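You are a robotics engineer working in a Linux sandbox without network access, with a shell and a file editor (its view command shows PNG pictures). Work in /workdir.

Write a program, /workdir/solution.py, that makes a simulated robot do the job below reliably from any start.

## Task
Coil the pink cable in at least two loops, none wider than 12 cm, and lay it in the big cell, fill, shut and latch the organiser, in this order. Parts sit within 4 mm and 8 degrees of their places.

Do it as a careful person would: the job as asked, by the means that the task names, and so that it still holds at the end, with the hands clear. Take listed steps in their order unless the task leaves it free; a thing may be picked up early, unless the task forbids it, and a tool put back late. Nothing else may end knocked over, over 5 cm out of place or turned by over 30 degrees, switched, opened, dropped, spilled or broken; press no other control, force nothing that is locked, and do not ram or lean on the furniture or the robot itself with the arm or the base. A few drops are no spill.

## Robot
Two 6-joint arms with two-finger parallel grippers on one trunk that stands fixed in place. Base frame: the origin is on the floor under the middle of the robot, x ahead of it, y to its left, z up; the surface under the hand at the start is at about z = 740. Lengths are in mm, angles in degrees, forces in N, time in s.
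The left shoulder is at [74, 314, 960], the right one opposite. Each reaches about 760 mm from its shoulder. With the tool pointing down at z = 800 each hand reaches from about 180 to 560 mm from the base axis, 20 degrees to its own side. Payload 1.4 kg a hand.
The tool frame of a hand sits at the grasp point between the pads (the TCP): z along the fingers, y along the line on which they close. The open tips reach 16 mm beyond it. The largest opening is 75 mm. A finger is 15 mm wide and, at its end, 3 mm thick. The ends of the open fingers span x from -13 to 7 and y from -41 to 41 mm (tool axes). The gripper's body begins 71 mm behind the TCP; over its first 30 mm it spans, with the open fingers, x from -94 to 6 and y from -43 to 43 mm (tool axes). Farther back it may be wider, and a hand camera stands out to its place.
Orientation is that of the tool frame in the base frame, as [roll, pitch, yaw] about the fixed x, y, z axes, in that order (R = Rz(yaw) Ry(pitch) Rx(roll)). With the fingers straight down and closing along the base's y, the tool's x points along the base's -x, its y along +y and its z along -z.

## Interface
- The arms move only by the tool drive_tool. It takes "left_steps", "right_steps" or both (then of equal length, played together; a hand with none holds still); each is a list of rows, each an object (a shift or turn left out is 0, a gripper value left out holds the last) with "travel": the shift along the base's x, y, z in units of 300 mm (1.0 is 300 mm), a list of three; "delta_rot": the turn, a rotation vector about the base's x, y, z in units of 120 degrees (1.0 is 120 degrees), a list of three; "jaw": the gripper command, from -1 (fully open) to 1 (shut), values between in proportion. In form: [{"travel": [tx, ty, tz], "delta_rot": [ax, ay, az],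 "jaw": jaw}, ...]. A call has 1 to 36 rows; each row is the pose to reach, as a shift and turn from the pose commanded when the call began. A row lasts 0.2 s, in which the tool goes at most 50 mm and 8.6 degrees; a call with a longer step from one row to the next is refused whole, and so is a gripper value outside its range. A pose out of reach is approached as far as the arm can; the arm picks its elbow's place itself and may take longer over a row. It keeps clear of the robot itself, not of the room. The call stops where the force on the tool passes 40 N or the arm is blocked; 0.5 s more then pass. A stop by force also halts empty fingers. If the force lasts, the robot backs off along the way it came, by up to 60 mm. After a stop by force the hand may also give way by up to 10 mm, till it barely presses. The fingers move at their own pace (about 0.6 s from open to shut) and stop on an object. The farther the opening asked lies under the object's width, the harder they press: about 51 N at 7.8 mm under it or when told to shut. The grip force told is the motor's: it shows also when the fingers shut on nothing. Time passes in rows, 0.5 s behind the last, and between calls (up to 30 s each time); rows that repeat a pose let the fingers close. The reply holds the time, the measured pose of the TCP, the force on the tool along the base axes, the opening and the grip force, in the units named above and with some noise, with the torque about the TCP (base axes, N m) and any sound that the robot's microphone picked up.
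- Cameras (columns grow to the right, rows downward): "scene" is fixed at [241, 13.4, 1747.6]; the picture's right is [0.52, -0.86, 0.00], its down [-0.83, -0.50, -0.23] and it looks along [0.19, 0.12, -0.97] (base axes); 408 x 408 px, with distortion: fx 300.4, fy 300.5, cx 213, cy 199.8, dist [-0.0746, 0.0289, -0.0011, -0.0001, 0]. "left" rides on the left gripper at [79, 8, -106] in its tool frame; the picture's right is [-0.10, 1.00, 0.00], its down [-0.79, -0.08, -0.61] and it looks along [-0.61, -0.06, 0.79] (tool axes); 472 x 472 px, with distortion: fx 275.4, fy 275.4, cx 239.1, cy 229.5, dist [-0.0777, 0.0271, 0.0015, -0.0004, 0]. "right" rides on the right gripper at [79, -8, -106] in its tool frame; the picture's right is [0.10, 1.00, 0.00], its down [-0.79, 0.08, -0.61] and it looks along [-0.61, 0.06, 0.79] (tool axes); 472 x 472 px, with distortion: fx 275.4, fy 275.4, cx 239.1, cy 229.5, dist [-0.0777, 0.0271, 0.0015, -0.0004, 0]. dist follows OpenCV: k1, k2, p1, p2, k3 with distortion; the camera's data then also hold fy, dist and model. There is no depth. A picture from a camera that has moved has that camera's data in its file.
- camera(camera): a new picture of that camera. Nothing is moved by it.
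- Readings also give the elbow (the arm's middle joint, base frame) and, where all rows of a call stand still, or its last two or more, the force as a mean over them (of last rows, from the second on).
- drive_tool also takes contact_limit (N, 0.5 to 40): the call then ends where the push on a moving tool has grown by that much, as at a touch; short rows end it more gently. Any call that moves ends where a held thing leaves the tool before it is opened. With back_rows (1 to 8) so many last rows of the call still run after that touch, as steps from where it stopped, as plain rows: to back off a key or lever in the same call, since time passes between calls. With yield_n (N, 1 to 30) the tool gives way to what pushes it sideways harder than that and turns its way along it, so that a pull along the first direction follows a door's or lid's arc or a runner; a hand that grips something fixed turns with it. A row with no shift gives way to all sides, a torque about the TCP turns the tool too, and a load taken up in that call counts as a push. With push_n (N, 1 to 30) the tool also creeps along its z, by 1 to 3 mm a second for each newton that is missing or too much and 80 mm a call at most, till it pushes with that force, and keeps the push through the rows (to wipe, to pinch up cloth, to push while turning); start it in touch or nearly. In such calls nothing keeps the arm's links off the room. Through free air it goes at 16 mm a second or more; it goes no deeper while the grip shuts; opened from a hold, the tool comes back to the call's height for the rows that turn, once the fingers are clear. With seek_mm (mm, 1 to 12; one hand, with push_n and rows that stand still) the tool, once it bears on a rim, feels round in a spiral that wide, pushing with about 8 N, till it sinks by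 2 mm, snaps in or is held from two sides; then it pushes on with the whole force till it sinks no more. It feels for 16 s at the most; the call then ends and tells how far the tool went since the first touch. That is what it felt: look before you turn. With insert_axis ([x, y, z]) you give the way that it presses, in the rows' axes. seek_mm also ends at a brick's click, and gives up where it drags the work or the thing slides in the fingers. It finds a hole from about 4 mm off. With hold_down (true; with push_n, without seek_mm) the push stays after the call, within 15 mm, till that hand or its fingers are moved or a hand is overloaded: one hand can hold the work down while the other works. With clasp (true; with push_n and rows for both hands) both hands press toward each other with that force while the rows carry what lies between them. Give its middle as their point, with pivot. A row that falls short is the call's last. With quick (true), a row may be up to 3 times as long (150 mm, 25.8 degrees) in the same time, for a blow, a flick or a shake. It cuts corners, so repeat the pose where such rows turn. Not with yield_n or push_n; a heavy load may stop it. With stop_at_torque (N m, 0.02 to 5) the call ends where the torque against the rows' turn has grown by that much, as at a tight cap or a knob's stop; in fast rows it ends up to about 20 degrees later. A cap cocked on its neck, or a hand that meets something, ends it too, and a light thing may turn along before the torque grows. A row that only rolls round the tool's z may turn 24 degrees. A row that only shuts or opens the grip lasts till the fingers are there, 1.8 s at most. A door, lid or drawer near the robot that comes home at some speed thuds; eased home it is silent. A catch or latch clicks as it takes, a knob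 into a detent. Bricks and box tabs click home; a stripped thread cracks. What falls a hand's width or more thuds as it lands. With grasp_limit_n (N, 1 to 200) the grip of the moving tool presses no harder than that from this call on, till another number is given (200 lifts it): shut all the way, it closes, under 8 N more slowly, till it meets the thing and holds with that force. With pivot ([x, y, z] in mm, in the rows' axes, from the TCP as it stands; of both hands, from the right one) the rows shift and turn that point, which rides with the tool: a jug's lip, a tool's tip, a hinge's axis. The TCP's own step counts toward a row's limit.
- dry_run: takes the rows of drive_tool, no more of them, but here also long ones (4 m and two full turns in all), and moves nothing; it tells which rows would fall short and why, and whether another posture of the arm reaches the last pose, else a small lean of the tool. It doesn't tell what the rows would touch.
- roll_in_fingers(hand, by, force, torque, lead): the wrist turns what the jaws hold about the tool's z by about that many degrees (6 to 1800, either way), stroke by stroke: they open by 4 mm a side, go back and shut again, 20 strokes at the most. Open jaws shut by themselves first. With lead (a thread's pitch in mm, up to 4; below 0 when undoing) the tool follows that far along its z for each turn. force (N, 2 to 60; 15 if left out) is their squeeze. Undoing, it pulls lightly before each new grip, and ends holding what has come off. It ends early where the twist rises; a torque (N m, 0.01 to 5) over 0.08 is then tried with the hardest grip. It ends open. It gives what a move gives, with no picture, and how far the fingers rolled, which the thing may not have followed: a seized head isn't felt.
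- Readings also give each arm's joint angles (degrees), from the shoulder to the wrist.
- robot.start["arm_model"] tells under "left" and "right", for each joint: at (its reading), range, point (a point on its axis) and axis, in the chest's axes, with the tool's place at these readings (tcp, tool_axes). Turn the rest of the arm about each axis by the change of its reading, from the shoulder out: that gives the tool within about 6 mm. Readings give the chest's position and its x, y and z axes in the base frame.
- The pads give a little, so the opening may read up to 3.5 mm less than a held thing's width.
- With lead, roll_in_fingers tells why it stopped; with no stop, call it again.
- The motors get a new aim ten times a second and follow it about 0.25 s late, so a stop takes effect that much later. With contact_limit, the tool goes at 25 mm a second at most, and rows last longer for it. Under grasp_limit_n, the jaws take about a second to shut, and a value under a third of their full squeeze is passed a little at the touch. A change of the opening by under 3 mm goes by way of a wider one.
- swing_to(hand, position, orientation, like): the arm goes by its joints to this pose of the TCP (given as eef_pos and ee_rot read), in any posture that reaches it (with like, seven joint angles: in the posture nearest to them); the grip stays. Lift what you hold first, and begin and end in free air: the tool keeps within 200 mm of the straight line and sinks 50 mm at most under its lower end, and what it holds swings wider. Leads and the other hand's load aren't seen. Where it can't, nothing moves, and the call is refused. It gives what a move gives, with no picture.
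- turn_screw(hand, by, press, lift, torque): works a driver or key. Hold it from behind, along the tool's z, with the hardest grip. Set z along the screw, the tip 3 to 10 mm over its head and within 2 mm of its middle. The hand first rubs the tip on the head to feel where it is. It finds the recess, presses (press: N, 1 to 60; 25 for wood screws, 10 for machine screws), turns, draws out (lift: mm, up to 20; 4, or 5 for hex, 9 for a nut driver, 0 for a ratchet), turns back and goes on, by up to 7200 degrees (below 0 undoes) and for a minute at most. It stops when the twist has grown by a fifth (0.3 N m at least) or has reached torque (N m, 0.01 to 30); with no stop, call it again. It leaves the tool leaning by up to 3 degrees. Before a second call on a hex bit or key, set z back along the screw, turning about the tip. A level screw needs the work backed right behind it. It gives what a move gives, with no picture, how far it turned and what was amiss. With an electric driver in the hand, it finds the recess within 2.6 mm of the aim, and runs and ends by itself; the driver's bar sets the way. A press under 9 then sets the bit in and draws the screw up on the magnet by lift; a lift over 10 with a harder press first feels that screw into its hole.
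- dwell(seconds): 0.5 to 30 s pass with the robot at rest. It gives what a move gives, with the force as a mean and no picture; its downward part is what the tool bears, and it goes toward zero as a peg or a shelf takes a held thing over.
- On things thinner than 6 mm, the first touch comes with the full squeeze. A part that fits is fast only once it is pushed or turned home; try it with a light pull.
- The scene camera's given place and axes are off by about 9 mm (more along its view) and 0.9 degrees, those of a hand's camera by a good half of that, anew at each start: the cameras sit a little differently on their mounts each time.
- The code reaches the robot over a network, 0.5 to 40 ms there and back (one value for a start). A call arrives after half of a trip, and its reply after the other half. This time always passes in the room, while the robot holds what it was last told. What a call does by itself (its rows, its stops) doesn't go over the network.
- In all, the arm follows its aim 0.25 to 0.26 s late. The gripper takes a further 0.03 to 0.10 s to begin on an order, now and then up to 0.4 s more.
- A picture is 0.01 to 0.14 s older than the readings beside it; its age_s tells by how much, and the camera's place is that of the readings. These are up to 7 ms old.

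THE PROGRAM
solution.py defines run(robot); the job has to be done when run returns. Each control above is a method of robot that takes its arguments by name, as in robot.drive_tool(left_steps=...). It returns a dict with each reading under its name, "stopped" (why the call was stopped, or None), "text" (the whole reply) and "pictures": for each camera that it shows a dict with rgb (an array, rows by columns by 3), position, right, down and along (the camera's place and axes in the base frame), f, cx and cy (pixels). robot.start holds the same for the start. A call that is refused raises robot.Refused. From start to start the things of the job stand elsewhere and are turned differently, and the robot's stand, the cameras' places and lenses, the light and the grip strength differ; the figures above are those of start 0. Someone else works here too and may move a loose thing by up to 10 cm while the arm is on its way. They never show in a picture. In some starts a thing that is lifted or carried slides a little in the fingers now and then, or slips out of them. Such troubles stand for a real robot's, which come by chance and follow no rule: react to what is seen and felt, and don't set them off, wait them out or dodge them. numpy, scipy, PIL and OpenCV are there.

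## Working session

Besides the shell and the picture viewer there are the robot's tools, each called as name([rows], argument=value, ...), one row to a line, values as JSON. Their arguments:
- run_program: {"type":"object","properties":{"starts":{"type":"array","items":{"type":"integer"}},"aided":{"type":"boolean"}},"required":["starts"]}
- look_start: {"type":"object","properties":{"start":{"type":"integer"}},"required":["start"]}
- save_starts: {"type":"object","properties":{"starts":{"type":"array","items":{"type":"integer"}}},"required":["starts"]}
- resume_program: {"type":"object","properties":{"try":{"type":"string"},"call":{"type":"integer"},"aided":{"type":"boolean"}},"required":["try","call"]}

Start 0 reads:
t: 0.0
left_eef_pos: [287.8, 565.5, 959.0]
left_ee_rot: [179.3, 0.1, -179.8]
left_ft_force: [-0.4, 0.0, 0.2]
left_torque: [0.05, -0.03, 0.03]
left_grip_width: 75.1
left_grip_force: 0.1
left_joint angles: [-44.1, 23.6, 0.0, 80.8, 75.1, 90.5, -44.0]
left_elbow: [149.9, 386.9, 1202.0]
right_eef_pos: [267.7, -55.1, 957.7]
right_ee_rot: [180.0, 0.4, -179.8]
right_ft_force: [-1.0, -0.3, 0.0]
right_torque: [-0.03, 0.02, -0.01]
right_grip_width: 75.1
right_grip_force: 0.2
right_joint angles: [44.4, 17.3, 0.0, 89.6, 72.8, 90.3, 44.2]
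right_elbow: [130.0, -231.1, 1211.9]
chest position: [0.0, -0.2, 960.0]
chest axes: [[1.0, 0.0, 0.0], [0.0, 1.0, 0.0], [0.0, 0.0, 1.0]]
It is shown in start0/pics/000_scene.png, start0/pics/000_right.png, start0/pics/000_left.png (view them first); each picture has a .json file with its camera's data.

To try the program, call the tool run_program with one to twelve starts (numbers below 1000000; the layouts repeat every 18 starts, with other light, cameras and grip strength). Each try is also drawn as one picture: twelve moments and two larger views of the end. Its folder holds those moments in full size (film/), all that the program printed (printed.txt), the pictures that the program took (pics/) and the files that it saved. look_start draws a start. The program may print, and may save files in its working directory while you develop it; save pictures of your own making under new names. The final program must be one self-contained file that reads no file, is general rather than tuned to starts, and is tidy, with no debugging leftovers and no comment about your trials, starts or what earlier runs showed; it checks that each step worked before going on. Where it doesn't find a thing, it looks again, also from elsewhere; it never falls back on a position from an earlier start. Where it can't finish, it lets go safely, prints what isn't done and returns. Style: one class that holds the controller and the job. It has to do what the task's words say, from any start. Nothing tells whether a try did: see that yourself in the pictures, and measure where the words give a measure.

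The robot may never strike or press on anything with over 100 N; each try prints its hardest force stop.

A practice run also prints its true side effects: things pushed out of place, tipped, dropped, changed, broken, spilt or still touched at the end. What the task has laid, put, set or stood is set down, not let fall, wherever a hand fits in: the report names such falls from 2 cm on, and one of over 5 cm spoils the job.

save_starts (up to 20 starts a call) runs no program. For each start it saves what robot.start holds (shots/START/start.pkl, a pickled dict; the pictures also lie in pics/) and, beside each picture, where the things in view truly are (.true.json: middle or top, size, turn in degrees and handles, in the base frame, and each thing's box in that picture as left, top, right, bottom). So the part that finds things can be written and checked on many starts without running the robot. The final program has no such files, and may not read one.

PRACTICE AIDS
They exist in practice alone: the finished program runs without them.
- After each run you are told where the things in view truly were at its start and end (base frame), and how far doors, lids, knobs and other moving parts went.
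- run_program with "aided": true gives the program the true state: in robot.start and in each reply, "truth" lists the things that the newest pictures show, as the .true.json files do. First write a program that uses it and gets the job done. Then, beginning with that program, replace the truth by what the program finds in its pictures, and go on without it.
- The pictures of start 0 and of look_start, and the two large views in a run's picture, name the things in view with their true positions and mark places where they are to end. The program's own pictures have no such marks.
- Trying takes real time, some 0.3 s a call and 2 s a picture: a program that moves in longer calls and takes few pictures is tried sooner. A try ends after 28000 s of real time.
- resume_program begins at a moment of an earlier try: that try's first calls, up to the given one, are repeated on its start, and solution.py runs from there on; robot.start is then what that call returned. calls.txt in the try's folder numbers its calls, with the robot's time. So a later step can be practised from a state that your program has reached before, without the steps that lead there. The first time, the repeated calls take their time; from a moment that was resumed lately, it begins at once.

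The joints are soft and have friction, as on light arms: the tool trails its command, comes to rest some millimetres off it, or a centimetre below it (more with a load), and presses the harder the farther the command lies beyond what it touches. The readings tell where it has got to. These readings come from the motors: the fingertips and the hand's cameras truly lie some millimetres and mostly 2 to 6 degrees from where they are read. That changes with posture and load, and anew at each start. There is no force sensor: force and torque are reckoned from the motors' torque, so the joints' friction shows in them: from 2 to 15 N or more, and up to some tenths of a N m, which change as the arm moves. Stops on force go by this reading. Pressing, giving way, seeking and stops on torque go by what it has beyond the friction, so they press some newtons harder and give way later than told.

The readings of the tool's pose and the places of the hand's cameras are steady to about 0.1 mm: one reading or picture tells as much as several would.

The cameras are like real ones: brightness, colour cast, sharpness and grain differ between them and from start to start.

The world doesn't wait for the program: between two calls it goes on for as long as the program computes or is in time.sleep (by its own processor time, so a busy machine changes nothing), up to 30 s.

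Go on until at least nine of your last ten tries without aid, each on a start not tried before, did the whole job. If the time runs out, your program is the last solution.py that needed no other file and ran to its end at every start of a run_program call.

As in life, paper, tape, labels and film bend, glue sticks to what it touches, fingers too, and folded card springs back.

```bash
cd /workdir; ls -laR . | head -60; nproc; free -g; python3 --version; python3 -c "import cv2, scipy, numpy; print(cv2.__version__, scipy.__version__, numpy.__version__)"; pip list 2>/dev/null
```

```text
.:
total 16
drwxr-xr-x  4 agent agent 4096 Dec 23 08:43 .
drwxr-xr-x 22 root  root  4096 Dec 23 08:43 ..
drwxr-xr-x  2 agent agent 4096 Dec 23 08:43 pics
drwxr-xr-x  3 agent agent 4096 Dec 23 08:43 start0

./pics:
total 8
drwxr-xr-x 2 agent agent 4096 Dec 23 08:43 .
drwxr-xr-x 4 agent agent 4096 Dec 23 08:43 ..

./start0:
total 12
drwxr-xr-x 3 agent agent 4096 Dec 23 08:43 .
drwxr-xr-x 4 agent agent 4096 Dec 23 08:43 ..
drwxr-xr-x 2 agent agent 4096 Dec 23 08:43 pics

./start0/pics:
total 800
drwxr-xr-x 2 agent agent   4096 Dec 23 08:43 .
drwxr-xr-x 3 agent agent   4096 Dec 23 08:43 ..
-rw-r--r-- 1 agent agent    276 Jan  1  1970 000_left.json
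-rw-r--r-- 1 agent agent 235727 Jan  1  1970 000_left.png
-rw-r--r-- 1 agent agent    274 Jan  1  1970 000_right.json
-rw-r--r-- 1 agent agent 313372 Jan  1  1970 000_right.png
-rw-r--r-- 1 agent agent    274 Jan  1  1970 000_scene.json
-rw-r--r-- 1 agent agent 243118 Jan  1  1970 000_scene.png
2
               total        used        free      shared  buff/cache   available
Mem:               3           0           3           0           0           3
Swap:              0           0           0
Python 3.13.15
4.12.0 1.16.1 2.3.5
```

View /workdir/start0/pics/000_scene.png

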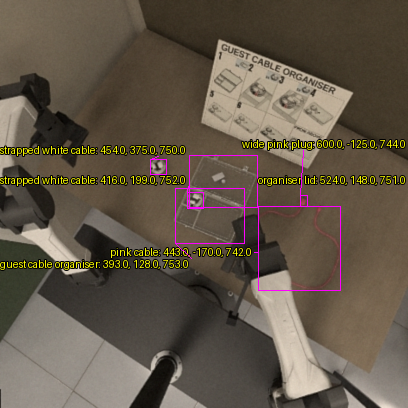

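View /workdir/start0/pics/000_right.png

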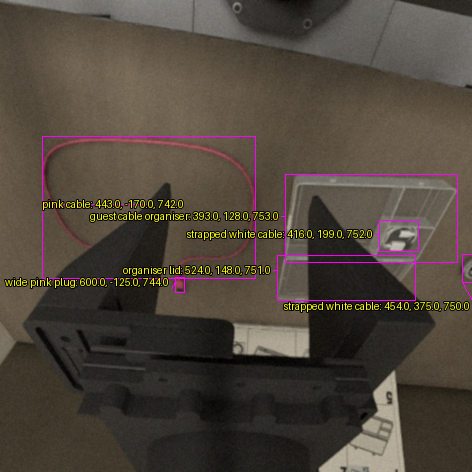

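View /workdir/start0/pics/000_left.png

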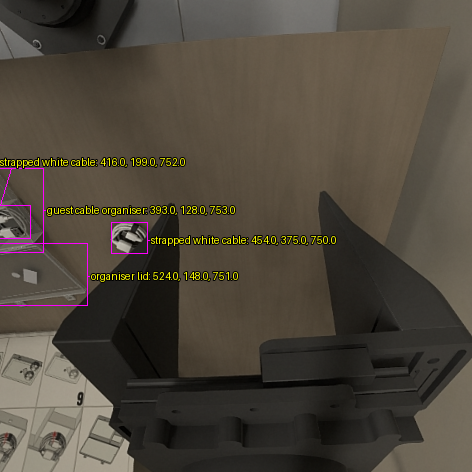

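save_starts(starts=[0,1,2,3,4,5,6,7,8,9,10,11,12,13,14,15,16,17])

```text
shots/0: start.pkl, pics/000_scene.true.json, pics/000_right.true.json, pics/000_left.true.json
shots/1: start.pkl, pics/000_scene.true.json, pics/000_right.true.json, pics/000_left.true.json
shots/2: start.pkl, pics/000_scene.true.json, pics/000_right.true.json, pics/000_left.true.json
shots/3: start.pkl, pics/000_scene.true.json, pics/000_right.true.json, pics/000_left.true.json
shots/4: start.pkl, pics/000_scene.true.json, pics/000_right.true.json, pics/000_left.true.json
shots/5: start.pkl, pics/000_scene.true.json, pics/000_right.true.json, pics/000_left.true.json
shots/6: start.pkl, pics/000_scene.true.json, pics/000_right.true.json, pics/000_left.true.json
shots/7: start.pkl, pics/000_scene.true.json, pics/000_right.true.json, pics/000_left.true.json
shots/8: start.pkl, pics/000_scene.true.json, pics/000_right.true.json, pics/000_left.true.json
shots/9: start.pkl, pics/000_scene.true.json, pics/000_right.true.json, pics/000_left.true.json
shots/10: start.pkl, pics/000_scene.true.json, pics/000_right.true.json, pics/000_left.true.json
shots/11: start.pkl, pics/000_scene.true.json, pics/000_right.true.json, pics/000_left.true.json
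shots/12: start.pkl, pics/000_scene.true.json, pics/000_right.true.json, pics/000_left.true.json
shots/13: start.pkl, pics/000_scene.true.json, pics/000_right.true.json, pics/000_left.true.json
shots/14: start.pkl, pics/000_scene.true.json, pics/000_right.true.json, pics/000_left.true.json
shots/15: start.pkl, pics/000_scene.true.json, pics/000_right.true.json, pics/000_left.true.json
shots/16: start.pkl, pics/000_scene.true.json, pics/000_right.true.json, pics/000_left.true.json
shots/17: start.pkl, pics/000_scene.true.json, pics/000_right.true.json, pics/000_left.true.json
```

```bash
cd /workdir; cat start0/pics/*.json; ls -R shots | head -40
```

```text
{"position": [209.3, 570.5, 1065.1], "right": [0.0946, 0.9955, 0.0127], "down": [0.7866, -0.0825, 0.6119], "along": [0.6101, -0.0478, -0.7908], "f": 275.4, "cx": 239.1, "cy": 229.5, "fy": 275.4, "dist": [-0.0777, 0.0271, 0.0015, -0.0004, 0], "model": "radial", "age_s": 0.034}{"position": [187.4, -63.7, 1062.4], "right": [-0.1005, 0.9949, -0.0004], "down": [0.783, 0.0793, 0.6169], "along": [0.6138, 0.0617, -0.787], "f": 275.4, "cx": 239.1, "cy": 229.5, "fy": 275.4, "dist": [-0.0777, 0.0271, 0.0015, -0.0004, 0], "model": "radial", "age_s": 0.038}{"position": [241.0, 13.4, 1747.6], "right": [0.5171, -0.856, 0.0], "down": [-0.8339, -0.5037, -0.2256], "along": [0.1931, 0.1167, -0.9742], "f": 300.4, "cx": 213.0, "cy": 199.8, "fy": 300.5, "dist": [-0.0746, 0.0289, -0.0011, -0.0001, 0], "model": "radial", "age_s": 0.123}shots:
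0
1
10
11
12
13
14
15
16
17
2
3
4
5
6
7
8
9

shots/0:
pics
start.pkl

shots/0/pics:
000_left.json
000_left.png
000_left.true.json
000_right.json
000_right.png
000_right.true.json
000_scene.json
000_scene.png
000_scene.true.json

shots/1:
pics
start.pkl

shots/1/pics:
```

```bash
cd /workdir; cat shots/0/pics/000_scene.true.json; echo; cat shots/0/pics/000_right.true.json; echo; python3 -c "
import pickle
d=pickle.load(open('shots/0/start.pkl','rb'))
for k,v in d.items():
    if k=='pictures':
        for c,p in v.items(): print(c,{a:(b if a!='rgb' else b.shape) for a,b in p.items()})
    else: print(k,':',v)
"
```

```text
{"time_s": 0.0, "things": [{"name": "pink cable", "centre": [443.0, -170.0, 742.0], "corners": [[375.0, -305.0, 742.0], [528.0, -291.0, 742.0], [504.0, -35.0, 742.0], [348.0, -54.0, 742.0]], "top_z": 744.0, "box": [258, 206, 340, 290]}, {"name": "big cell", "top": [400.0, 96.0, 742.0], "size": [132.0, 124.0], "yaw": -81.0}, {"name": "guest cable organiser", "centre": [393.0, 128.0, 753.0], "size": [203.0, 132.0, 27.0], "yaw": -81.0, "tilt": 0, "foot_top_z": [740.0, 767.0], "box": [175, 188, 244, 243]}, {"name": "strapped white cable", "centre": [416.0, 199.0, 752.0], "size": [56.0, 56.0, 20.0], "yaw": -81.0, "tilt": 0, "foot_top_z": [742.0, 762.0], "box": [187, 192, 203, 208]}, {"name": "strapped white cable", "centre": [454.0, 375.0, 750.0], "size": [56.0, 56.0, 20.0], "yaw": -124.0, "tilt": 0, "foot_top_z": [740.0, 760.0], "box": [150, 159, 166, 174]}, {"name": "organiser lid", "centre": [524.0, 148.0, 751.0], "handles": [[587.0, 158.0, 744.0]], "moves": "turns", "axis": [-0.15, 0.99, 0.0], "pivot": [460.0, 138.0, 767.0], "now": 188.4, "shut_open": [0.0, 200.0], "box": [189, 155, 257, 207]}, {"name": "wide pink plug", "centre": [600.0, -125.0, 744.0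], "size": [15.0, 8.0, 38.0], "yaw": -85.0, "tilt": 90, "foot_top_z": [740.0, 748.0], "box": [300, 195, 307, 206]}]}
{"time_s": 0.0, "things": [{"name": "pink cable", "centre": [443.0, -170.0, 742.0], "corners": [[375.0, -305.0, 742.0], [528.0, -291.0, 742.0], [504.0, -35.0, 742.0], [348.0, -54.0, 742.0]], "top_z": 744.0, "box": [42, 136, 255, 278]}, {"name": "big cell", "top": [400.0, 96.0, 742.0], "size": [132.0, 124.0], "yaw": -81.0}, {"name": "guest cable organiser", "centre": [393.0, 128.0, 753.0], "size": [203.0, 132.0, 27.0], "yaw": -81.0, "tilt": 0, "foot_top_z": [740.0, 767.0], "box": [285, 174, 457, 262]}, {"name": "strapped white cable", "centre": [416.0, 199.0, 752.0], "size": [56.0, 56.0, 20.0], "yaw": -81.0, "tilt": 0, "foot_top_z": [742.0, 762.0], "box": [379, 220, 418, 251]}, {"name": "strapped white cable", "centre": [454.0, 375.0, 750.0], "size": [56.0, 56.0, 20.0], "yaw": -124.0, "tilt": 0, "foot_top_z": [740.0, 760.0], "box": [462, 254, 485, 282]}, {"name": "organiser lid", "centre": [524.0, 148.0, 751.0], "handles": [[587.0, 158.0, 744.0]], "moves": "turns", "axis": [-0.15, 0.99, 0.0], "pivot": [460.0, 138.0, 767.0], "now": 188.4, "shut_open": [0.0, 200.0], "box": [277, 255, 415, 300]}, {"name": "wide pink plug", "centre": [600.0, -125.0, 744.0], "size": [15.0, 8.0, 38.0], "yaw": -85.0, "tilt": 90, "foot_top_z": [740.0, 748.0], "box": [175, 277, 184, 292]}]}
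stopped : None
text : t: 0.0
left_eef_pos: [287.8, 565.5, 959.0]
left_ee_rot: [179.3, 0.1, -179.8]
left_ft_force: [-0.4, 0.0, 0.2]
left_torque: [0.05, -0.03, 0.03]
left_grip_width: 75.1
left_grip_force: 0.1
left_joint angles: [-44.1, 23.6, 0.0, 80.8, 75.1, 90.5, -44.0]
left_elbow: [149.9, 386.9, 1202.0]
right_eef_pos: [267.7, -55.1, 957.7]
right_ee_rot: [180.0, 0.4, -179.8]
right_ft_force: [-1.0, -0.3, 0.0]
right_torque: [-0.03, 0.02, -0.01]
right_grip_width: 75.1
right_grip_force: 0.2
right_joint angles: [44.4, 17.3, 0.0, 89.6, 72.8, 90.3, 44.2]
right_elbow: [130.0, -231.1, 1211.9]
chest position: [0.0, -0.2, 960.0]
chest axes: [[1.0, 0.0, 0.0], [0.0, 1.0, 0.0], [0.0, 0.0, 1.0]]
t : 0.0
left_eef_pos : [287.8, 565.5, 959.0]
left_ee_rot : [179.3, 0.1, -179.8]
left_ft_force : [-0.4, 0.0, 0.2]
left_torque : [0.05, -0.03, 0.03]
left_grip_width : 75.1
left_grip_force : 0.1
left_joint angles : [-44.1, 23.6, 0.0, 80.8, 75.1, 90.5, -44.0]
left_elbow : [149.9, 386.9, 1202.0]
right_eef_pos : [267.7, -55.1, 957.7]
right_ee_rot : [180.0, 0.4, -179.8]
right_ft_force : [-1.0, -0.3, 0.0]
right_torque : [-0.03, 0.02, -0.01]
right_grip_width : 75.1
right_grip_force : 0.2
right_joint angles : [44.4, 17.3, 0.0, 89.6, 72.8, 90.3, 44.2]
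right_elbow : [130.0, -231.1, 1211.9]
chest position : [0.0, -0.2, 960.0]
chest axes : [[1.0, 0.0, 0.0], [0.0, 1.0, 0.0], [0.0, 0.0, 1.0]]
scene {'position': array([ 241. ,   13.4, 1747.6]), 'right': array([ 0.5171, -0.856 ,  0.    ]), 'down': array([-0.8339, -0.5037, -0.2256]), 'along': array([ 0.1931,  0.1167, -0.9742]), 'f': 300.4, 'cx': 213.0, 'cy': 199.8, 'fy': 300.5, 'dist': array([-0.0746,  0.0289, -0.0011, -0.0001,  0.    ]), 'model': 'radial', 'age_s': 0.123, 'rgb': (408, 408, 3)}
right {'position': array([ 187.4,  -63.7, 1062.4]), 'right': array([-1.005e-01,  9.949e-01, -4.000e-04]), 'down': array([0.783 , 0.0793, 0.6169]), 'along': array([ 0.6138,  0.0617, -0.787 ]), 'f': 275.4, 'cx': 239.1, 'cy': 229.5, 'fy': 275.4, 'dist': array([-0.0777,  0.0271,  0.0015, -0.0004,  0.    ]), 'model': 'radial', 'age_s': 0.038, 'rgb': (472, 472, 3)}
left {'position': array([ 209.3,  570.5, 1065.1]), 'right': array([0.0946, 0.9955, 0.0127]), 'down': array([ 0.7866, -0.0825,  0.6119]), 'along': array([ 0.6101, -0.0478, -0.7908]), 'f': 275.4, 'cx': 239.1, 'cy': 229.5, 'fy': 275.4, 'dist': array([-0.0777,  0.0271,  0.0015, -0.0004,  0.    ]), 'model': 'radial', 'age_s': 0.034, 'rgb': (472, 472, 3)}
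arm_model : {'left': {'at': [-44.13, 23.55, 0.0, 80.85, 75.05, 90.45, -43.96], 'range': [[-148.0, 173.0], [-88.0, 118.0], [0.0, 0.0], [2.0, 175.0], [-88.0, 88.0], [2.0, 178.0], [-118.0, 118.0]], 'point': [[60.0, 300.0, -40.9], [74.4, 313.9, 0.0], [74.4, 313.9, 0.0], [150.1, 387.4, 242.0], [331.1, 563.0, 239.2], [360.0, 591.0, 165.6], [331.7, 563.9, 129.9]], 'axis': [[0.0, 0.0, -1.0], [-0.6962, 0.7178, 0.0], [0.0, 0.0, 0.0], [-0.6962, 0.7178, 0.0], [-0.6962, 0.7178, 0.0], [0.7178, 0.6962, 0.0095], [-0.0014, -0.0123, 0.9999]], 'slides': [False, False, False, False, False, False, False], 'tcp': [287.9, 565.4, -1.2], 'tool_axes': [[-1.0, -0.003, -0.0014], [-0.003, 0.9999, 0.0123], [0.0014, 0.0123, -0.9999]]}, 'right': {'at': [44.35, 17.29, 0.0, 89.64, 72.82, 90.29, 44.17], 'range': [[-148.0, 173.0], [-88.0, 118.0], [0.0, 0.0], [2.0, 175.0], [-88.0, 88.0], [2.0, 178.0], [-118.0, 118.0]], 'point': [[60.0, -300.0, -40.9], [74.3, -286.0, 0.0], [74.3, -286.0, 0.0], [130.4, -231.1, 252.1], [310.5, -55.1, 238.1], [339.0, -27.3, 164.3], [311.0, -54.9, 128.8]], 'axis': [[0.0, 0.0, 1.0], [-0.6991, 0.7151, 0.0], [0.0, 0.0, 0.0], [-0.6991, 0.7151, 0.0], [-0.6991, 0.7151, 0.0], [-0.7151, -0.6991, -0.0043], [0.0066, -0.0006, -1.0]], 'slides': [False, False, False, False, False, False, False], 'tcp': [267.8, -55.1, -2.5], 'tool_axes': [[-1.0, -0.0032, -0.0066], [-0.0032, 1.0, -0.0007], [0.0066, -0.0006, -1.0]]}}
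```

```bash
cd /workdir; mkdir -p v; python3 -c "
import cv2,numpy as np
ims=[cv2.imread(f'shots/{i}/pics/000_scene.png') for i in range(18)]
print([i.shape for i in ims])
ims=[cv2.resize(i,(408,408)) for i in ims]
cv2.imwrite('v/a.png',np.vstack([np.hstack(ims[r*3:r*3+3]) for r in range(3)]))
cv2.imwrite('v/b.png',np.vstack([np.hstack(ims[9+r*3:9+r*3+3]) for r in range(3)]))
cv2.imwrite('v/c.png',cv2.resize(ims[0][20:320,120:380],None,fx=4,fy=4,interpolation=cv2.INTER_CUBIC))
"
```

```text
[(408, 408, 3), (408, 408, 3), (408, 408, 3), (408, 408, 3), (408, 408, 3), (408, 408, 3), (408, 408, 3), (408, 408, 3), (408, 408, 3), (408, 408, 3), (408, 408, 3), (408, 408, 3), (408, 408, 3), (408, 408, 3), (408, 408, 3), (408, 408, 3), (408, 408, 3), (408, 408, 3)]
```

View /workdir/v/a.png

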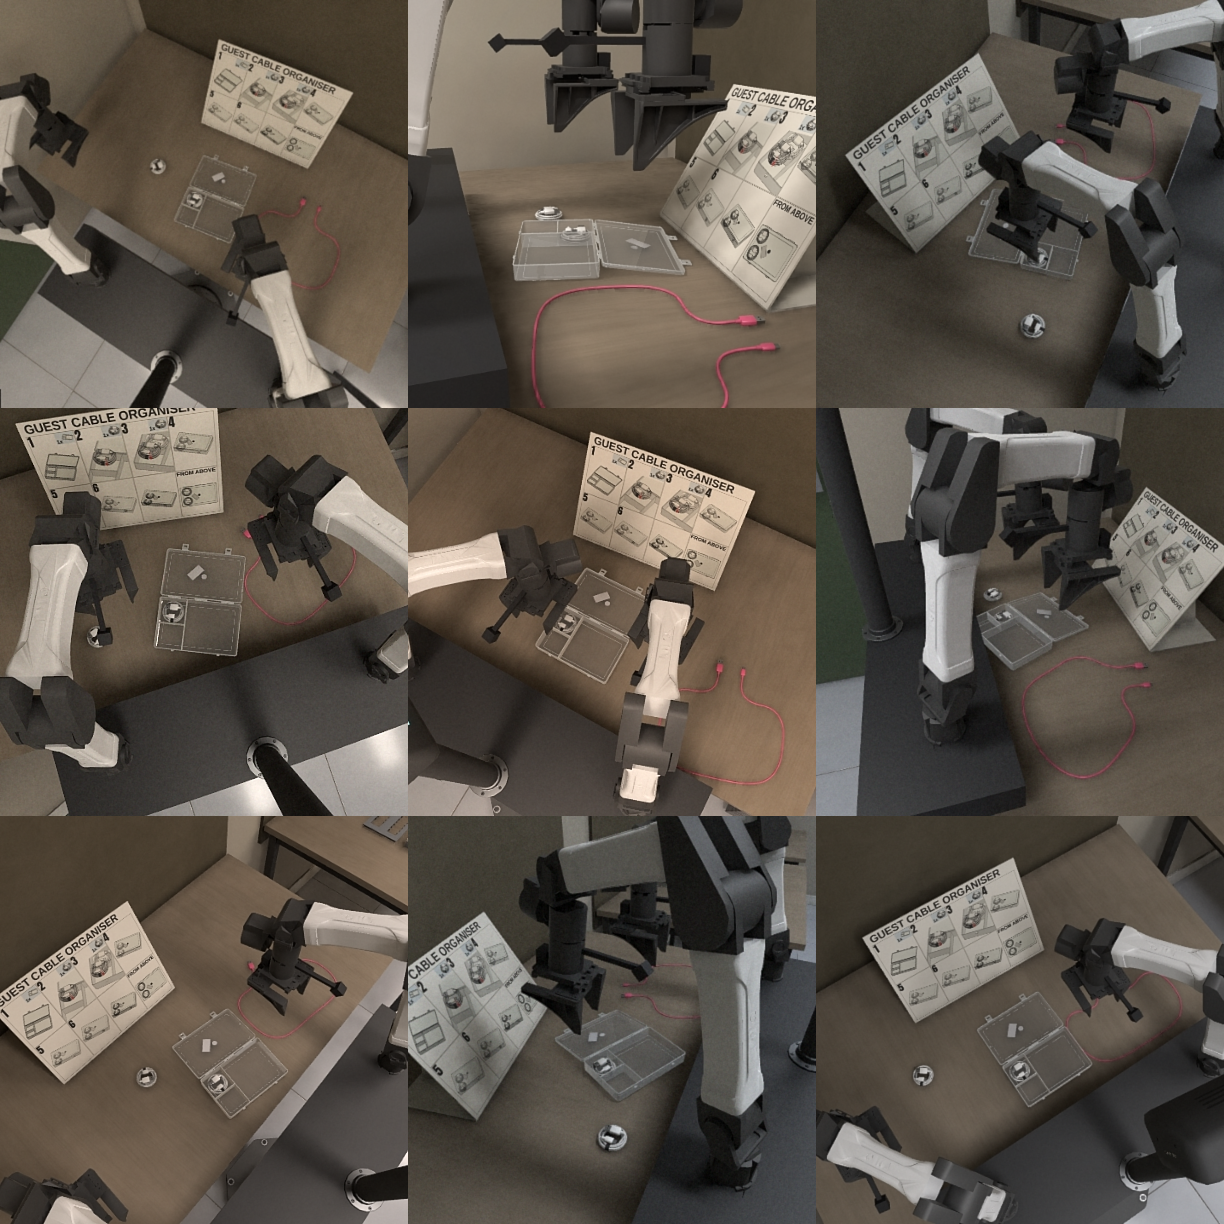

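View /workdir/v/b.png

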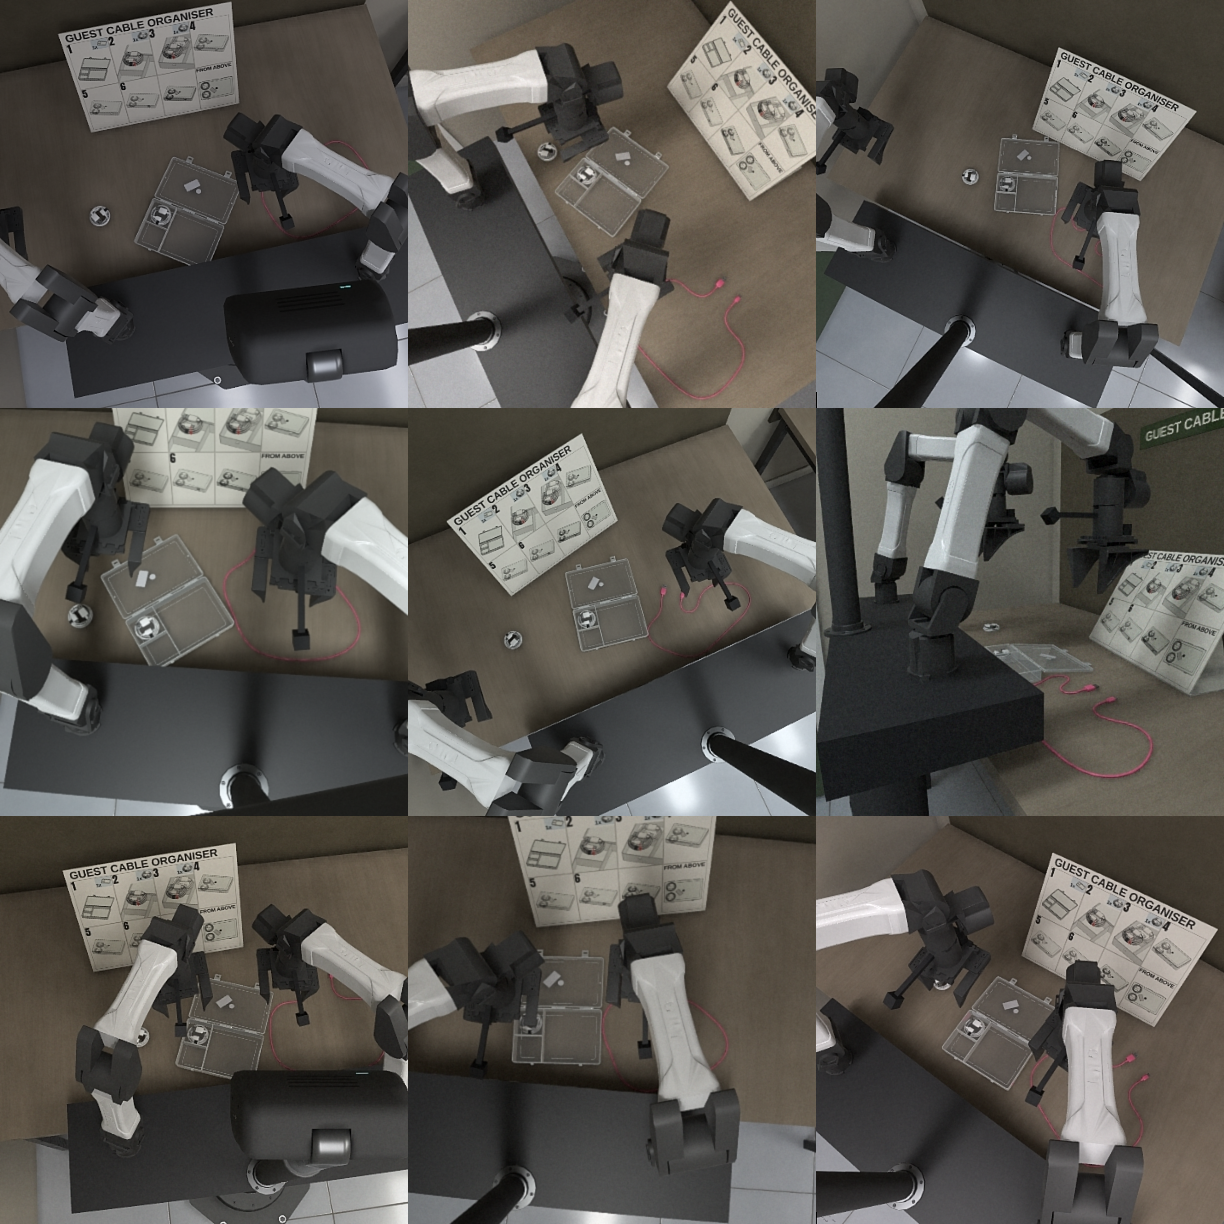

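View /workdir/v/c.png

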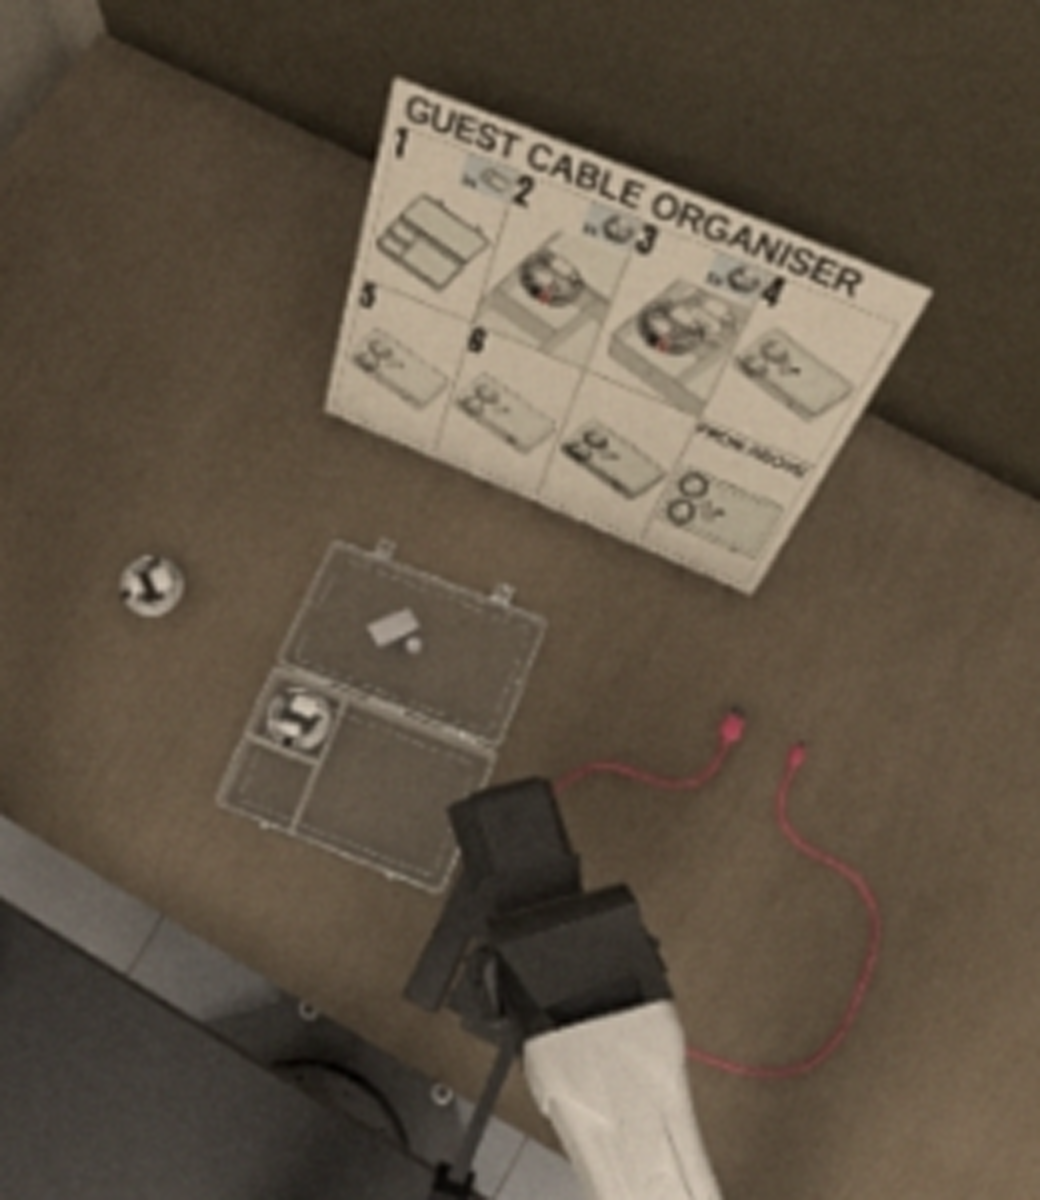

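```bash
cd /workdir; python3 -c "
import json,pickle
for i in range(18):
    T={}
    for c in ['scene','left','right']:
        for t in json.load(open(f'shots/{i}/pics/000_{c}.true.json'))['things']:
            k=t['name']+str(t.get('centre',''))
            T[k]=t
    d=pickle.load(open(f'shots/{i}/start.pkl','rb'))
    print('==',i,'L',d['left_eef_pos'],'R',d['right_eef_pos'],'chest',d['chest position'],'cam',d['pictures']['scene']['position'],d['pictures']['scene']['f'], d['pictures']['left']['f'], d['pictures']['left']['rgb'].shape)
    for k,t in sorted(T.items()):
        print('   ',t['name'],t.get('centre',t.get('top')),t.get('yaw',''),t.get('corners',''),t.get('now',''),t.get('size',''))
"

```

```text
== 0 L [287.8, 565.5, 959.0] R [267.7, -55.1, 957.7] chest [0.0, -0.2, 960.0] cam [ 241.    13.4 1747.6] 300.4 275.4 (472, 472, 3)
    big cell [400.0, 96.0, 742.0] -81.0   [132.0, 124.0]
    guest cable organiser [393.0, 128.0, 753.0] -81.0   [203.0, 132.0, 27.0]
    organiser lid [524.0, 148.0, 751.0]   188.4 
    pink cable [443.0, -170.0, 742.0]  [[375.0, -305.0, 742.0], [528.0, -291.0, 742.0], [504.0, -35.0, 742.0], [348.0, -54.0, 742.0]]  
    strapped white cable [416.0, 199.0, 752.0] -81.0   [56.0, 56.0, 20.0]
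    strapped white cable [454.0, 375.0, 750.0] -124.0   [56.0, 56.0, 20.0]
    wide pink plug [600.0, -125.0, 744.0] -85.0   [15.0, 8.0, 38.0]
== 1 L [319.1, 96.9, 958.6] R [345.3, -189.4, 957.5] chest [0.2, 0.1, 960.1] cam [ 136.  -741.9 1069.5] 518.8 275.4 (472, 472, 3)
    big cell [299.0, 6.0, 742.0] -104.0   [132.0, 124.0]
    guest cable organiser [305.0, 39.0, 753.0] -104.0   [203.0, 132.0, 27.0]
    leaflet [631.0, -44.0, 873.0] -94.0   [420.0, 193.0, 265.0]
    organiser lid [433.0, 7.0, 751.0]   188.4 
    pink cable [320.0, -256.0, 742.0]  [[365.0, -397.0, 742.0], [420.0, -146.0, 742.0], [269.0, -114.0, 742.0], [215.0, -363.0, 742.0]]  
    small pink plug [470.0, -319.0, 743.0] -102.0   [11.0, 6.0, 28.0]
    strapped white cable [335.0, 234.0, 750.0] -178.0   [56.0, 56.0, 20.0]
    strapped white cable [353.0, 96.0, 752.0] -104.0   [56.0, 56.0, 20.0]
    wide pink plug [483.0, -261.0, 744.0] -102.0   [15.0, 8.0, 38.0]
== 2 L [353.9, 175.8, 957.7] R [314.1, -115.2, 988.4] chest [-0.0, -0.2, 960.2] cam [ 173.2  641.7 1842.3] 518.8 275.4 (472, 472, 3)
    big cell [382.0, 11.0, 742.0] -81.0   [132.0, 124.0]
    guest cable organiser [375.0, 43.0, 753.0] -81.0   [203.0, 132.0, 27.0]
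    leaflet [709.0, -5.0, 873.0] -105.0   [420.0, 193.0, 265.0]
    organiser lid [505.0, 65.0, 751.0]   188.4 
    pink cable [352.0, -336.0, 742.0]  [[325.0, -484.0, 742.0], [468.0, -428.0, 742.0], [369.0, -187.0, 742.0], [229.0, -251.0, 742.0]]  
    small pink plug [512.0, -305.0, 743.0] -68.0   [11.0, 6.0, 28.0]
    strapped white cable [335.0, 274.0, 750.0] -89.0   [56.0, 56.0, 20.0]
    strapped white cable [397.0, 115.0, 752.0] -81.0   [56.0, 56.0, 20.0]
    wide pink plug [490.0, -249.0, 744.0] -68.0   [15.0, 8.0, 38.0]
== 3 L [347.3, 194.1, 959.7] R [298.5, -148.3, 983.1] chest [-0.1, 0.1, 959.9] cam [ 151.6   56.6 1722.3] 393.0 275.4 (472, 472, 3)
    big cell [265.0, 21.0, 742.0] -114.0   [132.0, 124.0]
    guest cable organiser [277.0, 52.0, 753.0] -114.0   [203.0, 132.0, 27.0]
    leaflet [677.0, 85.0, 873.0] -100.0   [420.0, 193.0, 265.0]
    organiser lid [398.0, -2.0, 751.0]   188.4 
    pink cable [344.0, -246.0, 742.0]  [[331.0, -396.0, 742.0], [468.0, -326.0, 742.0], [346.0, -96.0, 742.0], [213.0, -173.0, 742.0]]  
    small pink plug [500.0, -199.0, 743.0] -63.0   [11.0, 6.0, 28.0]
    strapped white cable [334.0, 297.0, 750.0] -69.0   [56.0, 56.0, 20.0]
    strapped white cable [335.0, 100.0, 752.0] -114.0   [56.0, 56.0, 20.0]
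    wide pink plug [473.0, -145.0, 744.0] -63.0   [15.0, 8.0, 38.0]
== 4 L [266.1, 56.4, 995.4] R [339.1, -199.2, 957.6] chest [0.1, 0.0, 960.1] cam [  31.1 -290.6 2020.1] 518.8 275.4 (472, 472, 3)
    big cell [332.0, -38.0, 742.0] -90.0   [132.0, 124.0]
    guest cable organiser [330.0, -5.0, 753.0] -90.0   [203.0, 132.0, 27.0]
    leaflet [710.0, -20.0, 873.0] -85.0   [420.0, 193.0, 265.0]
    organiser lid [462.0, -4.0, 751.0]   188.4 
    pink cable [302.0, -409.0, 742.0]  [[259.0, -554.0, 742.0], [407.0, -512.0, 742.0], [333.0, -263.0, 742.0], [187.0, -312.0, 742.0]]  
    small pink plug [464.0, -394.0, 743.0] -74.0   [11.0, 6.0, 28.0]
    strapped white cable [363.0, 62.0, 752.0] -90.0   [56.0, 56.0, 20.0]
    strapped white cable [431.0, 209.0, 750.0] 94.0   [56.0, 56.0, 20.0]
    wide pink plug [448.0, -336.0, 744.0] -74.0   [15.0, 8.0, 38.0]
== 5 L [267.4, 58.3, 993.3] R [289.3, -165.8, 1010.1] chest [-0.1, 0.2, 959.9] cam [  88.2 -710.5 1402.6] 385.9 275.4 (472, 472, 3)
    big cell [258.0, -6.0, 742.0] -67.0   [132.0, 124.0]
    guest cable organiser [243.0, 24.0, 753.0] -67.0   [203.0, 132.0, 27.0]
    leaflet [679.0, 81.0, 873.0] -93.0   [420.0, 193.0, 265.0]
    organiser lid [365.0, 75.0, 751.0]   188.4 
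    pink cable [343.0, -236.0, 742.0]  [[314.0, -388.0, 742.0], [506.0, -158.0, 744.0], [372.0, -92.0, 742.0], [221.0, -285.0, 742.0]]  
    small pink plug [509.0, -220.0, 743.0] -103.0   [11.0, 6.0, 28.0]
    strapped white cable [244.0, 220.0, 750.0] -149.0   [56.0, 56.0, 20.0]
    strapped white cable [248.0, 99.0, 752.0] -67.0   [56.0, 56.0, 20.0]
    wide pink plug [523.0, -162.0, 744.0] -103.0   [15.0, 8.0, 38.0]
== 6 L [294.9, 409.8, 953.8] R [331.2, -214.4, 958.0] chest [-0.1, -0.0, 959.9] cam [ 181.9  251.9 1750.6] 390.9 275.4 (472, 472, 3)
    big cell [322.0, -91.0, 742.0] -100.0   [132.0, 124.0]
    guest cable organiser [327.0, -58.0, 753.0] -100.0   [203.0, 132.0, 27.0]
    organiser lid [457.0, -82.0, 751.0]   188.4 
    pink cable [392.0, -352.0, 742.0]  [[427.0, -497.0, 742.0], [488.0, -230.0, 742.0], [339.0, -212.0, 742.0], [300.0, -480.0, 742.0]]  
    small pink plug [513.0, -410.0, 743.0] -122.0   [11.0, 6.0, 28.0]
    strapped white cable [371.0, 2.0, 752.0] -100.0   [56.0, 56.0, 20.0]
    strapped white cable [527.0, 115.0, 750.0] 58.0   [56.0, 56.0, 20.0]
    wide pink plug [545.0, -359.0, 744.0] -122.0   [15.0, 8.0, 38.0]
== 7 L [353.7, 173.4, 958.5] R [312.5, -114.8, 958.0] chest [0.1, -0.1, 959.8] cam [  92.3  633.9 1331.7] 368.2 275.4 (472, 472, 3)
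    big cell [289.0, 10.0, 742.0] -118.0   [132.0, 124.0]
    guest cable organiser [303.0, 40.0, 753.0] -118.0   [203.0, 132.0, 27.0]
    leaflet [670.0, 129.0, 873.0] -79.0   [420.0, 193.0, 265.0]
    left organiser latch [511.0, -7.0, 743.0]   88.0 
    organiser lid [420.0, -22.0, 751.0]   188.4 
    pink cable [304.0, -326.0, 742.0]  [[294.0, -476.0, 742.0], [429.0, -404.0, 742.0], [304.0, -176.0, 742.0], [171.0, -255.0, 742.0]]  
    right organiser latch [458.0, -106.0, 743.0]   88.0 
    small pink plug [459.0, -276.0, 743.0] -62.0   [11.0, 6.0, 28.0]
    strapped white cable [271.0, 245.0, 750.0] -178.0   [56.0, 56.0, 20.0]
    strapped white cable [364.0, 83.0, 752.0] -118.0   [56.0, 56.0, 20.0]
    wide pink plug [431.0, -223.0, 744.0] -62.0   [15.0, 8.0, 38.0]
== 8 L [264.4, 463.6, 985.1] R [306.6, -133.7, 958.1] chest [0.0, 0.1, 959.9] cam [  40.   215.5 2079.6] 518.8 275.4 (472, 472, 3)
    big cell [295.0, -10.0, 742.0] -89.0   [132.0, 124.0]
    guest cable organiser [293.0, 24.0, 753.0] -89.0   [203.0, 132.0, 27.0]
    leaflet [688.0, 48.0, 873.0] -91.0   [420.0, 193.0, 265.0]
    organiser lid [425.0, 25.0, 751.0]   188.4 
    pink cable [297.0, -239.0, 742.0]  [[228.0, -378.0, 742.0], [356.0, -385.0, 742.0], [373.0, -93.0, 742.0], [232.0, -108.0, 742.0]]  
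    small pink plug [423.0, -269.0, 743.0] -94.0   [11.0, 6.0, 28.0]
    strapped white cable [325.0, 91.0, 752.0] -89.0   [56.0, 56.0, 20.0]
    strapped white cable [456.0, 313.0, 750.0] -127.0   [56.0, 56.0, 20.0]
    wide pink plug [427.0, -209.0, 744.0] -94.0   [15.0, 8.0, 38.0]
== 9 L [231.1, 495.8, 1005.2] R [260.1, -77.6, 984.7] chest [0.1, 0.0, 960.0] cam [  17.   107.  2089.5] 518.8 275.4 (472, 472, 3)
    big cell [240.0, 100.0, 742.0] -124.0   [132.0, 124.0]
    guest cable organiser [258.0, 129.0, 753.0] -124.0   [203.0, 132.0, 27.0]
    organiser lid [367.0, 55.0, 751.0]   188.4 
    pink cable [311.0, -261.0, 742.0]  [[280.0, -409.0, 742.0], [425.0, -356.0, 742.0], [336.0, -115.0, 742.0], [190.0, -173.0, 742.0]]  
    right organiser latch [396.0, -33.0, 743.0]   88.0 
    strapped white cable [323.0, 165.0, 752.0] -124.0   [56.0, 56.0, 20.0]
    strapped white cable [355.0, 325.0, 750.0] 33.0   [56.0, 56.0, 20.0]
    wide pink plug [451.0, -177.0, 744.0] -70.0   [15.0, 8.0, 38.0]
== 10 L [300.8, 256.1, 991.9] R [266.0, -62.0, 957.7] chest [0.1, 0.0, 959.7] cam [ 271.5  -86.9 1737.4] 372.5 275.4 (472, 472, 3)
    big cell [355.0, 145.0, 742.0] -67.0   [132.0, 124.0]
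    guest cable organiser [340.0, 175.0, 753.0] -67.0   [203.0, 132.0, 27.0]
    organiser lid [462.0, 226.0, 751.0]   188.4 
    pink cable [365.0, -256.0, 742.0]  [[322.0, -401.0, 742.0], [470.0, -360.0, 742.0], [397.0, -110.0, 742.0], [251.0, -158.0, 742.0]]  
    small pink plug [527.0, -242.0, 743.0] -75.0   [11.0, 6.0, 28.0]
    strapped white cable [280.0, 367.0, 750.0] 134.0   [56.0, 56.0, 20.0]
    strapped white cable [345.0, 250.0, 752.0] -67.0   [56.0, 56.0, 20.0]
    wide pink plug [511.0, -184.0, 744.0] -74.0   [15.0, 8.0, 38.0]
== 11 L [278.4, 441.2, 956.1] R [349.5, -179.8, 957.5] chest [0.1, 0.0, 960.0] cam [ 229.3  -62.8 1754.7] 302.5 275.4 (472, 472, 3)
    big cell [419.0, -26.0, 742.0] -69.0   [132.0, 124.0]
    guest cable organiser [405.0, 4.0, 753.0] -69.0   [203.0, 132.0, 27.0]
    leaflet [721.0, -126.0, 873.0] -91.0   [420.0, 193.0, 265.0]
    organiser lid [529.0, 51.0, 751.0]   188.4 
    pink cable [318.0, -271.0, 742.0]  [[331.0, -428.0, 742.0], [419.0, -128.0, 742.0], [294.0, -139.0, 742.0], [243.0, -417.0, 742.0]]  
    small pink plug [387.0, -293.0, 743.0] -120.0   [11.0, 6.0, 28.0]
    strapped white cable [382.0, 204.0, 750.0] -165.0   [56.0, 56.0, 20.0]
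    strapped white cable [413.0, 79.0, 752.0] -69.0   [56.0, 56.0, 20.0]
    wide pink plug [417.0, -241.0, 744.0] -120.0   [15.0, 8.0, 38.0]
== 12 L [305.9, 252.4, 984.9] R [268.4, -52.6, 990.6] chest [-0.1, 0.0, 959.9] cam [  54.8   51.8 1673.6] 433.4 275.4 (472, 472, 3)
    big cell [292.0, 122.0, 742.0] -55.0   [132.0, 124.0]
    guest cable organiser [271.0, 149.0, 753.0] -55.0   [203.0, 132.0, 27.0]
    leaflet [663.0, 99.0, 873.0] -87.0   [420.0, 193.0, 265.0]
    organiser lid [380.0, 224.0, 751.0]   188.4 
    pink cable [331.0, -89.0, 742.0]  [[300.0, -246.0, 742.0], [492.0, -18.0, 744.0], [364.0, 58.0, 742.0], [215.0, -151.0, 742.0]]  
    small pink plug [487.0, -80.0, 743.0] -112.0   [11.0, 6.0, 28.0]
    strapped white cable [261.0, 223.0, 752.0] -55.0   [56.0, 56.0, 20.0]
    strapped white cable [278.0, 376.0, 750.0] -138.0   [56.0, 56.0, 20.0]
    wide pink plug [509.0, -24.0, 744.0] -112.0   [15.0, 8.0, 38.0]
== 13 L [229.4, 494.8, 1014.3] R [318.9, -101.3, 958.3] chest [-0.1, 0.0, 960.1] cam [ 158.7  174.  1749.6] 341.7 275.4 (472, 472, 3)
    big cell [363.0, 90.0, 742.0] -100.0   [132.0, 124.0]
    guest cable organiser [366.0, 123.0, 753.0] -100.0   [203.0, 132.0, 27.0]
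    organiser lid [497.0, 101.0, 751.0]   188.4 
    pink cable [277.0, -136.0, 742.0]  [[317.0, -302.0, 742.0], [386.0, -59.0, 744.0], [253.0, 20.0, 742.0], [243.0, -282.0, 742.0]]  
    small pink plug [364.0, -117.0, 743.0] -127.0   [11.0, 6.0, 28.0]
    strapped white cable [410.0, 183.0, 752.0] -100.0   [56.0, 56.0, 20.0]
    strapped white cable [439.0, 411.0, 750.0] 117.0   [56.0, 56.0, 20.0]
    wide pink plug [401.0, -70.0, 744.0] -127.0   [15.0, 8.0, 38.0]
== 14 L [265.4, 60.9, 1002.5] R [369.2, -237.5, 957.6] chest [-0.1, -0.1, 960.1] cam [ -38.1 -782.2 1042.6] 356.0 275.4 (472, 472, 3)
    big cell [257.0, -89.0, 742.0] -94.0   [132.0, 124.0]
    guest cable organiser [257.0, -56.0, 753.0] -94.0   [203.0, 132.0, 27.0]
    leaflet [657.0, -172.0, 873.0] -100.0   [420.0, 193.0, 265.0]
    organiser lid [389.0, -65.0, 751.0]   188.4 
    pink cable [286.0, -313.0, 742.0]  [[224.0, -463.0, 742.0], [339.0, -448.0, 742.0], [368.0, -159.0, 742.0], [227.0, -206.0, 742.0]]  
    small pink plug [384.0, -303.0, 743.0] -87.0   [11.0, 6.0, 28.0]
    strapped white cable [295.0, 8.0, 752.0] -94.0   [56.0, 56.0, 20.0]
    strapped white cable [378.0, 288.0, 750.0] 118.0   [56.0, 56.0, 20.0]
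    wide pink plug [380.0, -243.0, 744.0] -87.0   [15.0, 8.0, 38.0]
== 15 L [306.5, 131.9, 1003.6] R [319.3, -95.6, 958.0] chest [-0.1, -0.0, 960.1] cam [ -83.6   99.5 2059.2] 518.8 275.4 (472, 472, 3)
    big cell [261.0, 31.0, 742.0] -111.0   [132.0, 124.0]
    guest cable organiser [271.0, 63.0, 753.0] -111.0   [203.0, 132.0, 27.0]
    leaflet [650.0, 174.0, 873.0] -87.0   [420.0, 193.0, 265.0]
    organiser lid [394.0, 16.0, 751.0]   188.4 
    pink cable [292.0, -224.0, 742.0]  [[357.0, -357.0, 742.0], [372.0, -98.0, 742.0], [218.0, -94.0, 742.0], [203.0, -346.0, 742.0]]  
    small pink plug [450.0, -265.0, 743.0] -94.0   [11.0, 6.0, 28.0]
    strapped white cable [326.0, 114.0, 752.0] -111.0   [56.0, 56.0, 20.0]
    strapped white cable [340.0, 268.0, 750.0] -114.0   [56.0, 56.0, 20.0]
    wide pink plug [454.0, -205.0, 744.0] -94.0   [15.0, 8.0, 38.0]
== 16 L [272.1, 24.4, 958.4] R [326.1, -220.9, 957.5] chest [0.1, 0.1, 960.1] cam [ 178.4 -195.5 1723.4] 422.9 275.4 (472, 472, 3)
    big cell [277.0, -73.0, 742.0] -86.0   [132.0, 124.0]
    guest cable organiser [273.0, -39.0, 753.0] -86.0   [203.0, 132.0, 27.0]
    leaflet [674.0, -143.0, 873.0] -79.0   [420.0, 193.0, 265.0]
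    organiser lid [405.0, -31.0, 751.0]   188.4 
    pink cable [296.0, -277.0, 742.0]  [[313.0, -433.0, 742.0], [443.0, -172.0, 744.0], [278.0, -149.0, 742.0], [188.0, -328.0, 742.0]]  
    small pink plug [443.0, -235.0, 743.0] -107.0   [11.0, 6.0, 28.0]
    strapped white cable [302.0, 29.0, 752.0] -86.0   [56.0, 56.0, 20.0]
    strapped white cable [394.0, 203.0, 750.0] 96.0   [56.0, 56.0, 20.0]
    wide pink plug [461.0, -178.0, 744.0] -107.0   [15.0, 8.0, 38.0]
== 17 L [298.9, 148.0, 993.0] R [309.4, -121.9, 957.6] chest [0.0, 0.1, 960.0] cam [ 122.9 -195.3 1674.4] 372.5 275.4 (472, 472, 3)
    big cell [306.0, 34.0, 742.0] -86.0   [132.0, 124.0]
    guest cable organiser [302.0, 67.0, 753.0] -86.0   [203.0, 132.0, 27.0]
    leaflet [694.0, -37.0, 873.0] -86.0   [420.0, 193.0, 265.0]
    organiser lid [434.0, 76.0, 751.0]   188.4 
    pink cable [342.0, -210.0, 742.0]  [[360.0, -356.0, 742.0], [458.0, -115.0, 742.0], [313.0, -62.0, 742.0], [218.0, -296.0, 742.0]]  
    small pink plug [478.0, -299.0, 743.0] -113.0   [11.0, 6.0, 28.0]
    strapped white cable [331.0, 136.0, 752.0] -86.0   [56.0, 56.0, 20.0]
    strapped white cable [389.0, 298.0, 750.0] 56.0   [56.0, 56.0, 20.0]
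    wide pink plug [501.0, -244.0, 744.0] -113.0   [15.0, 8.0, 38.0]
```

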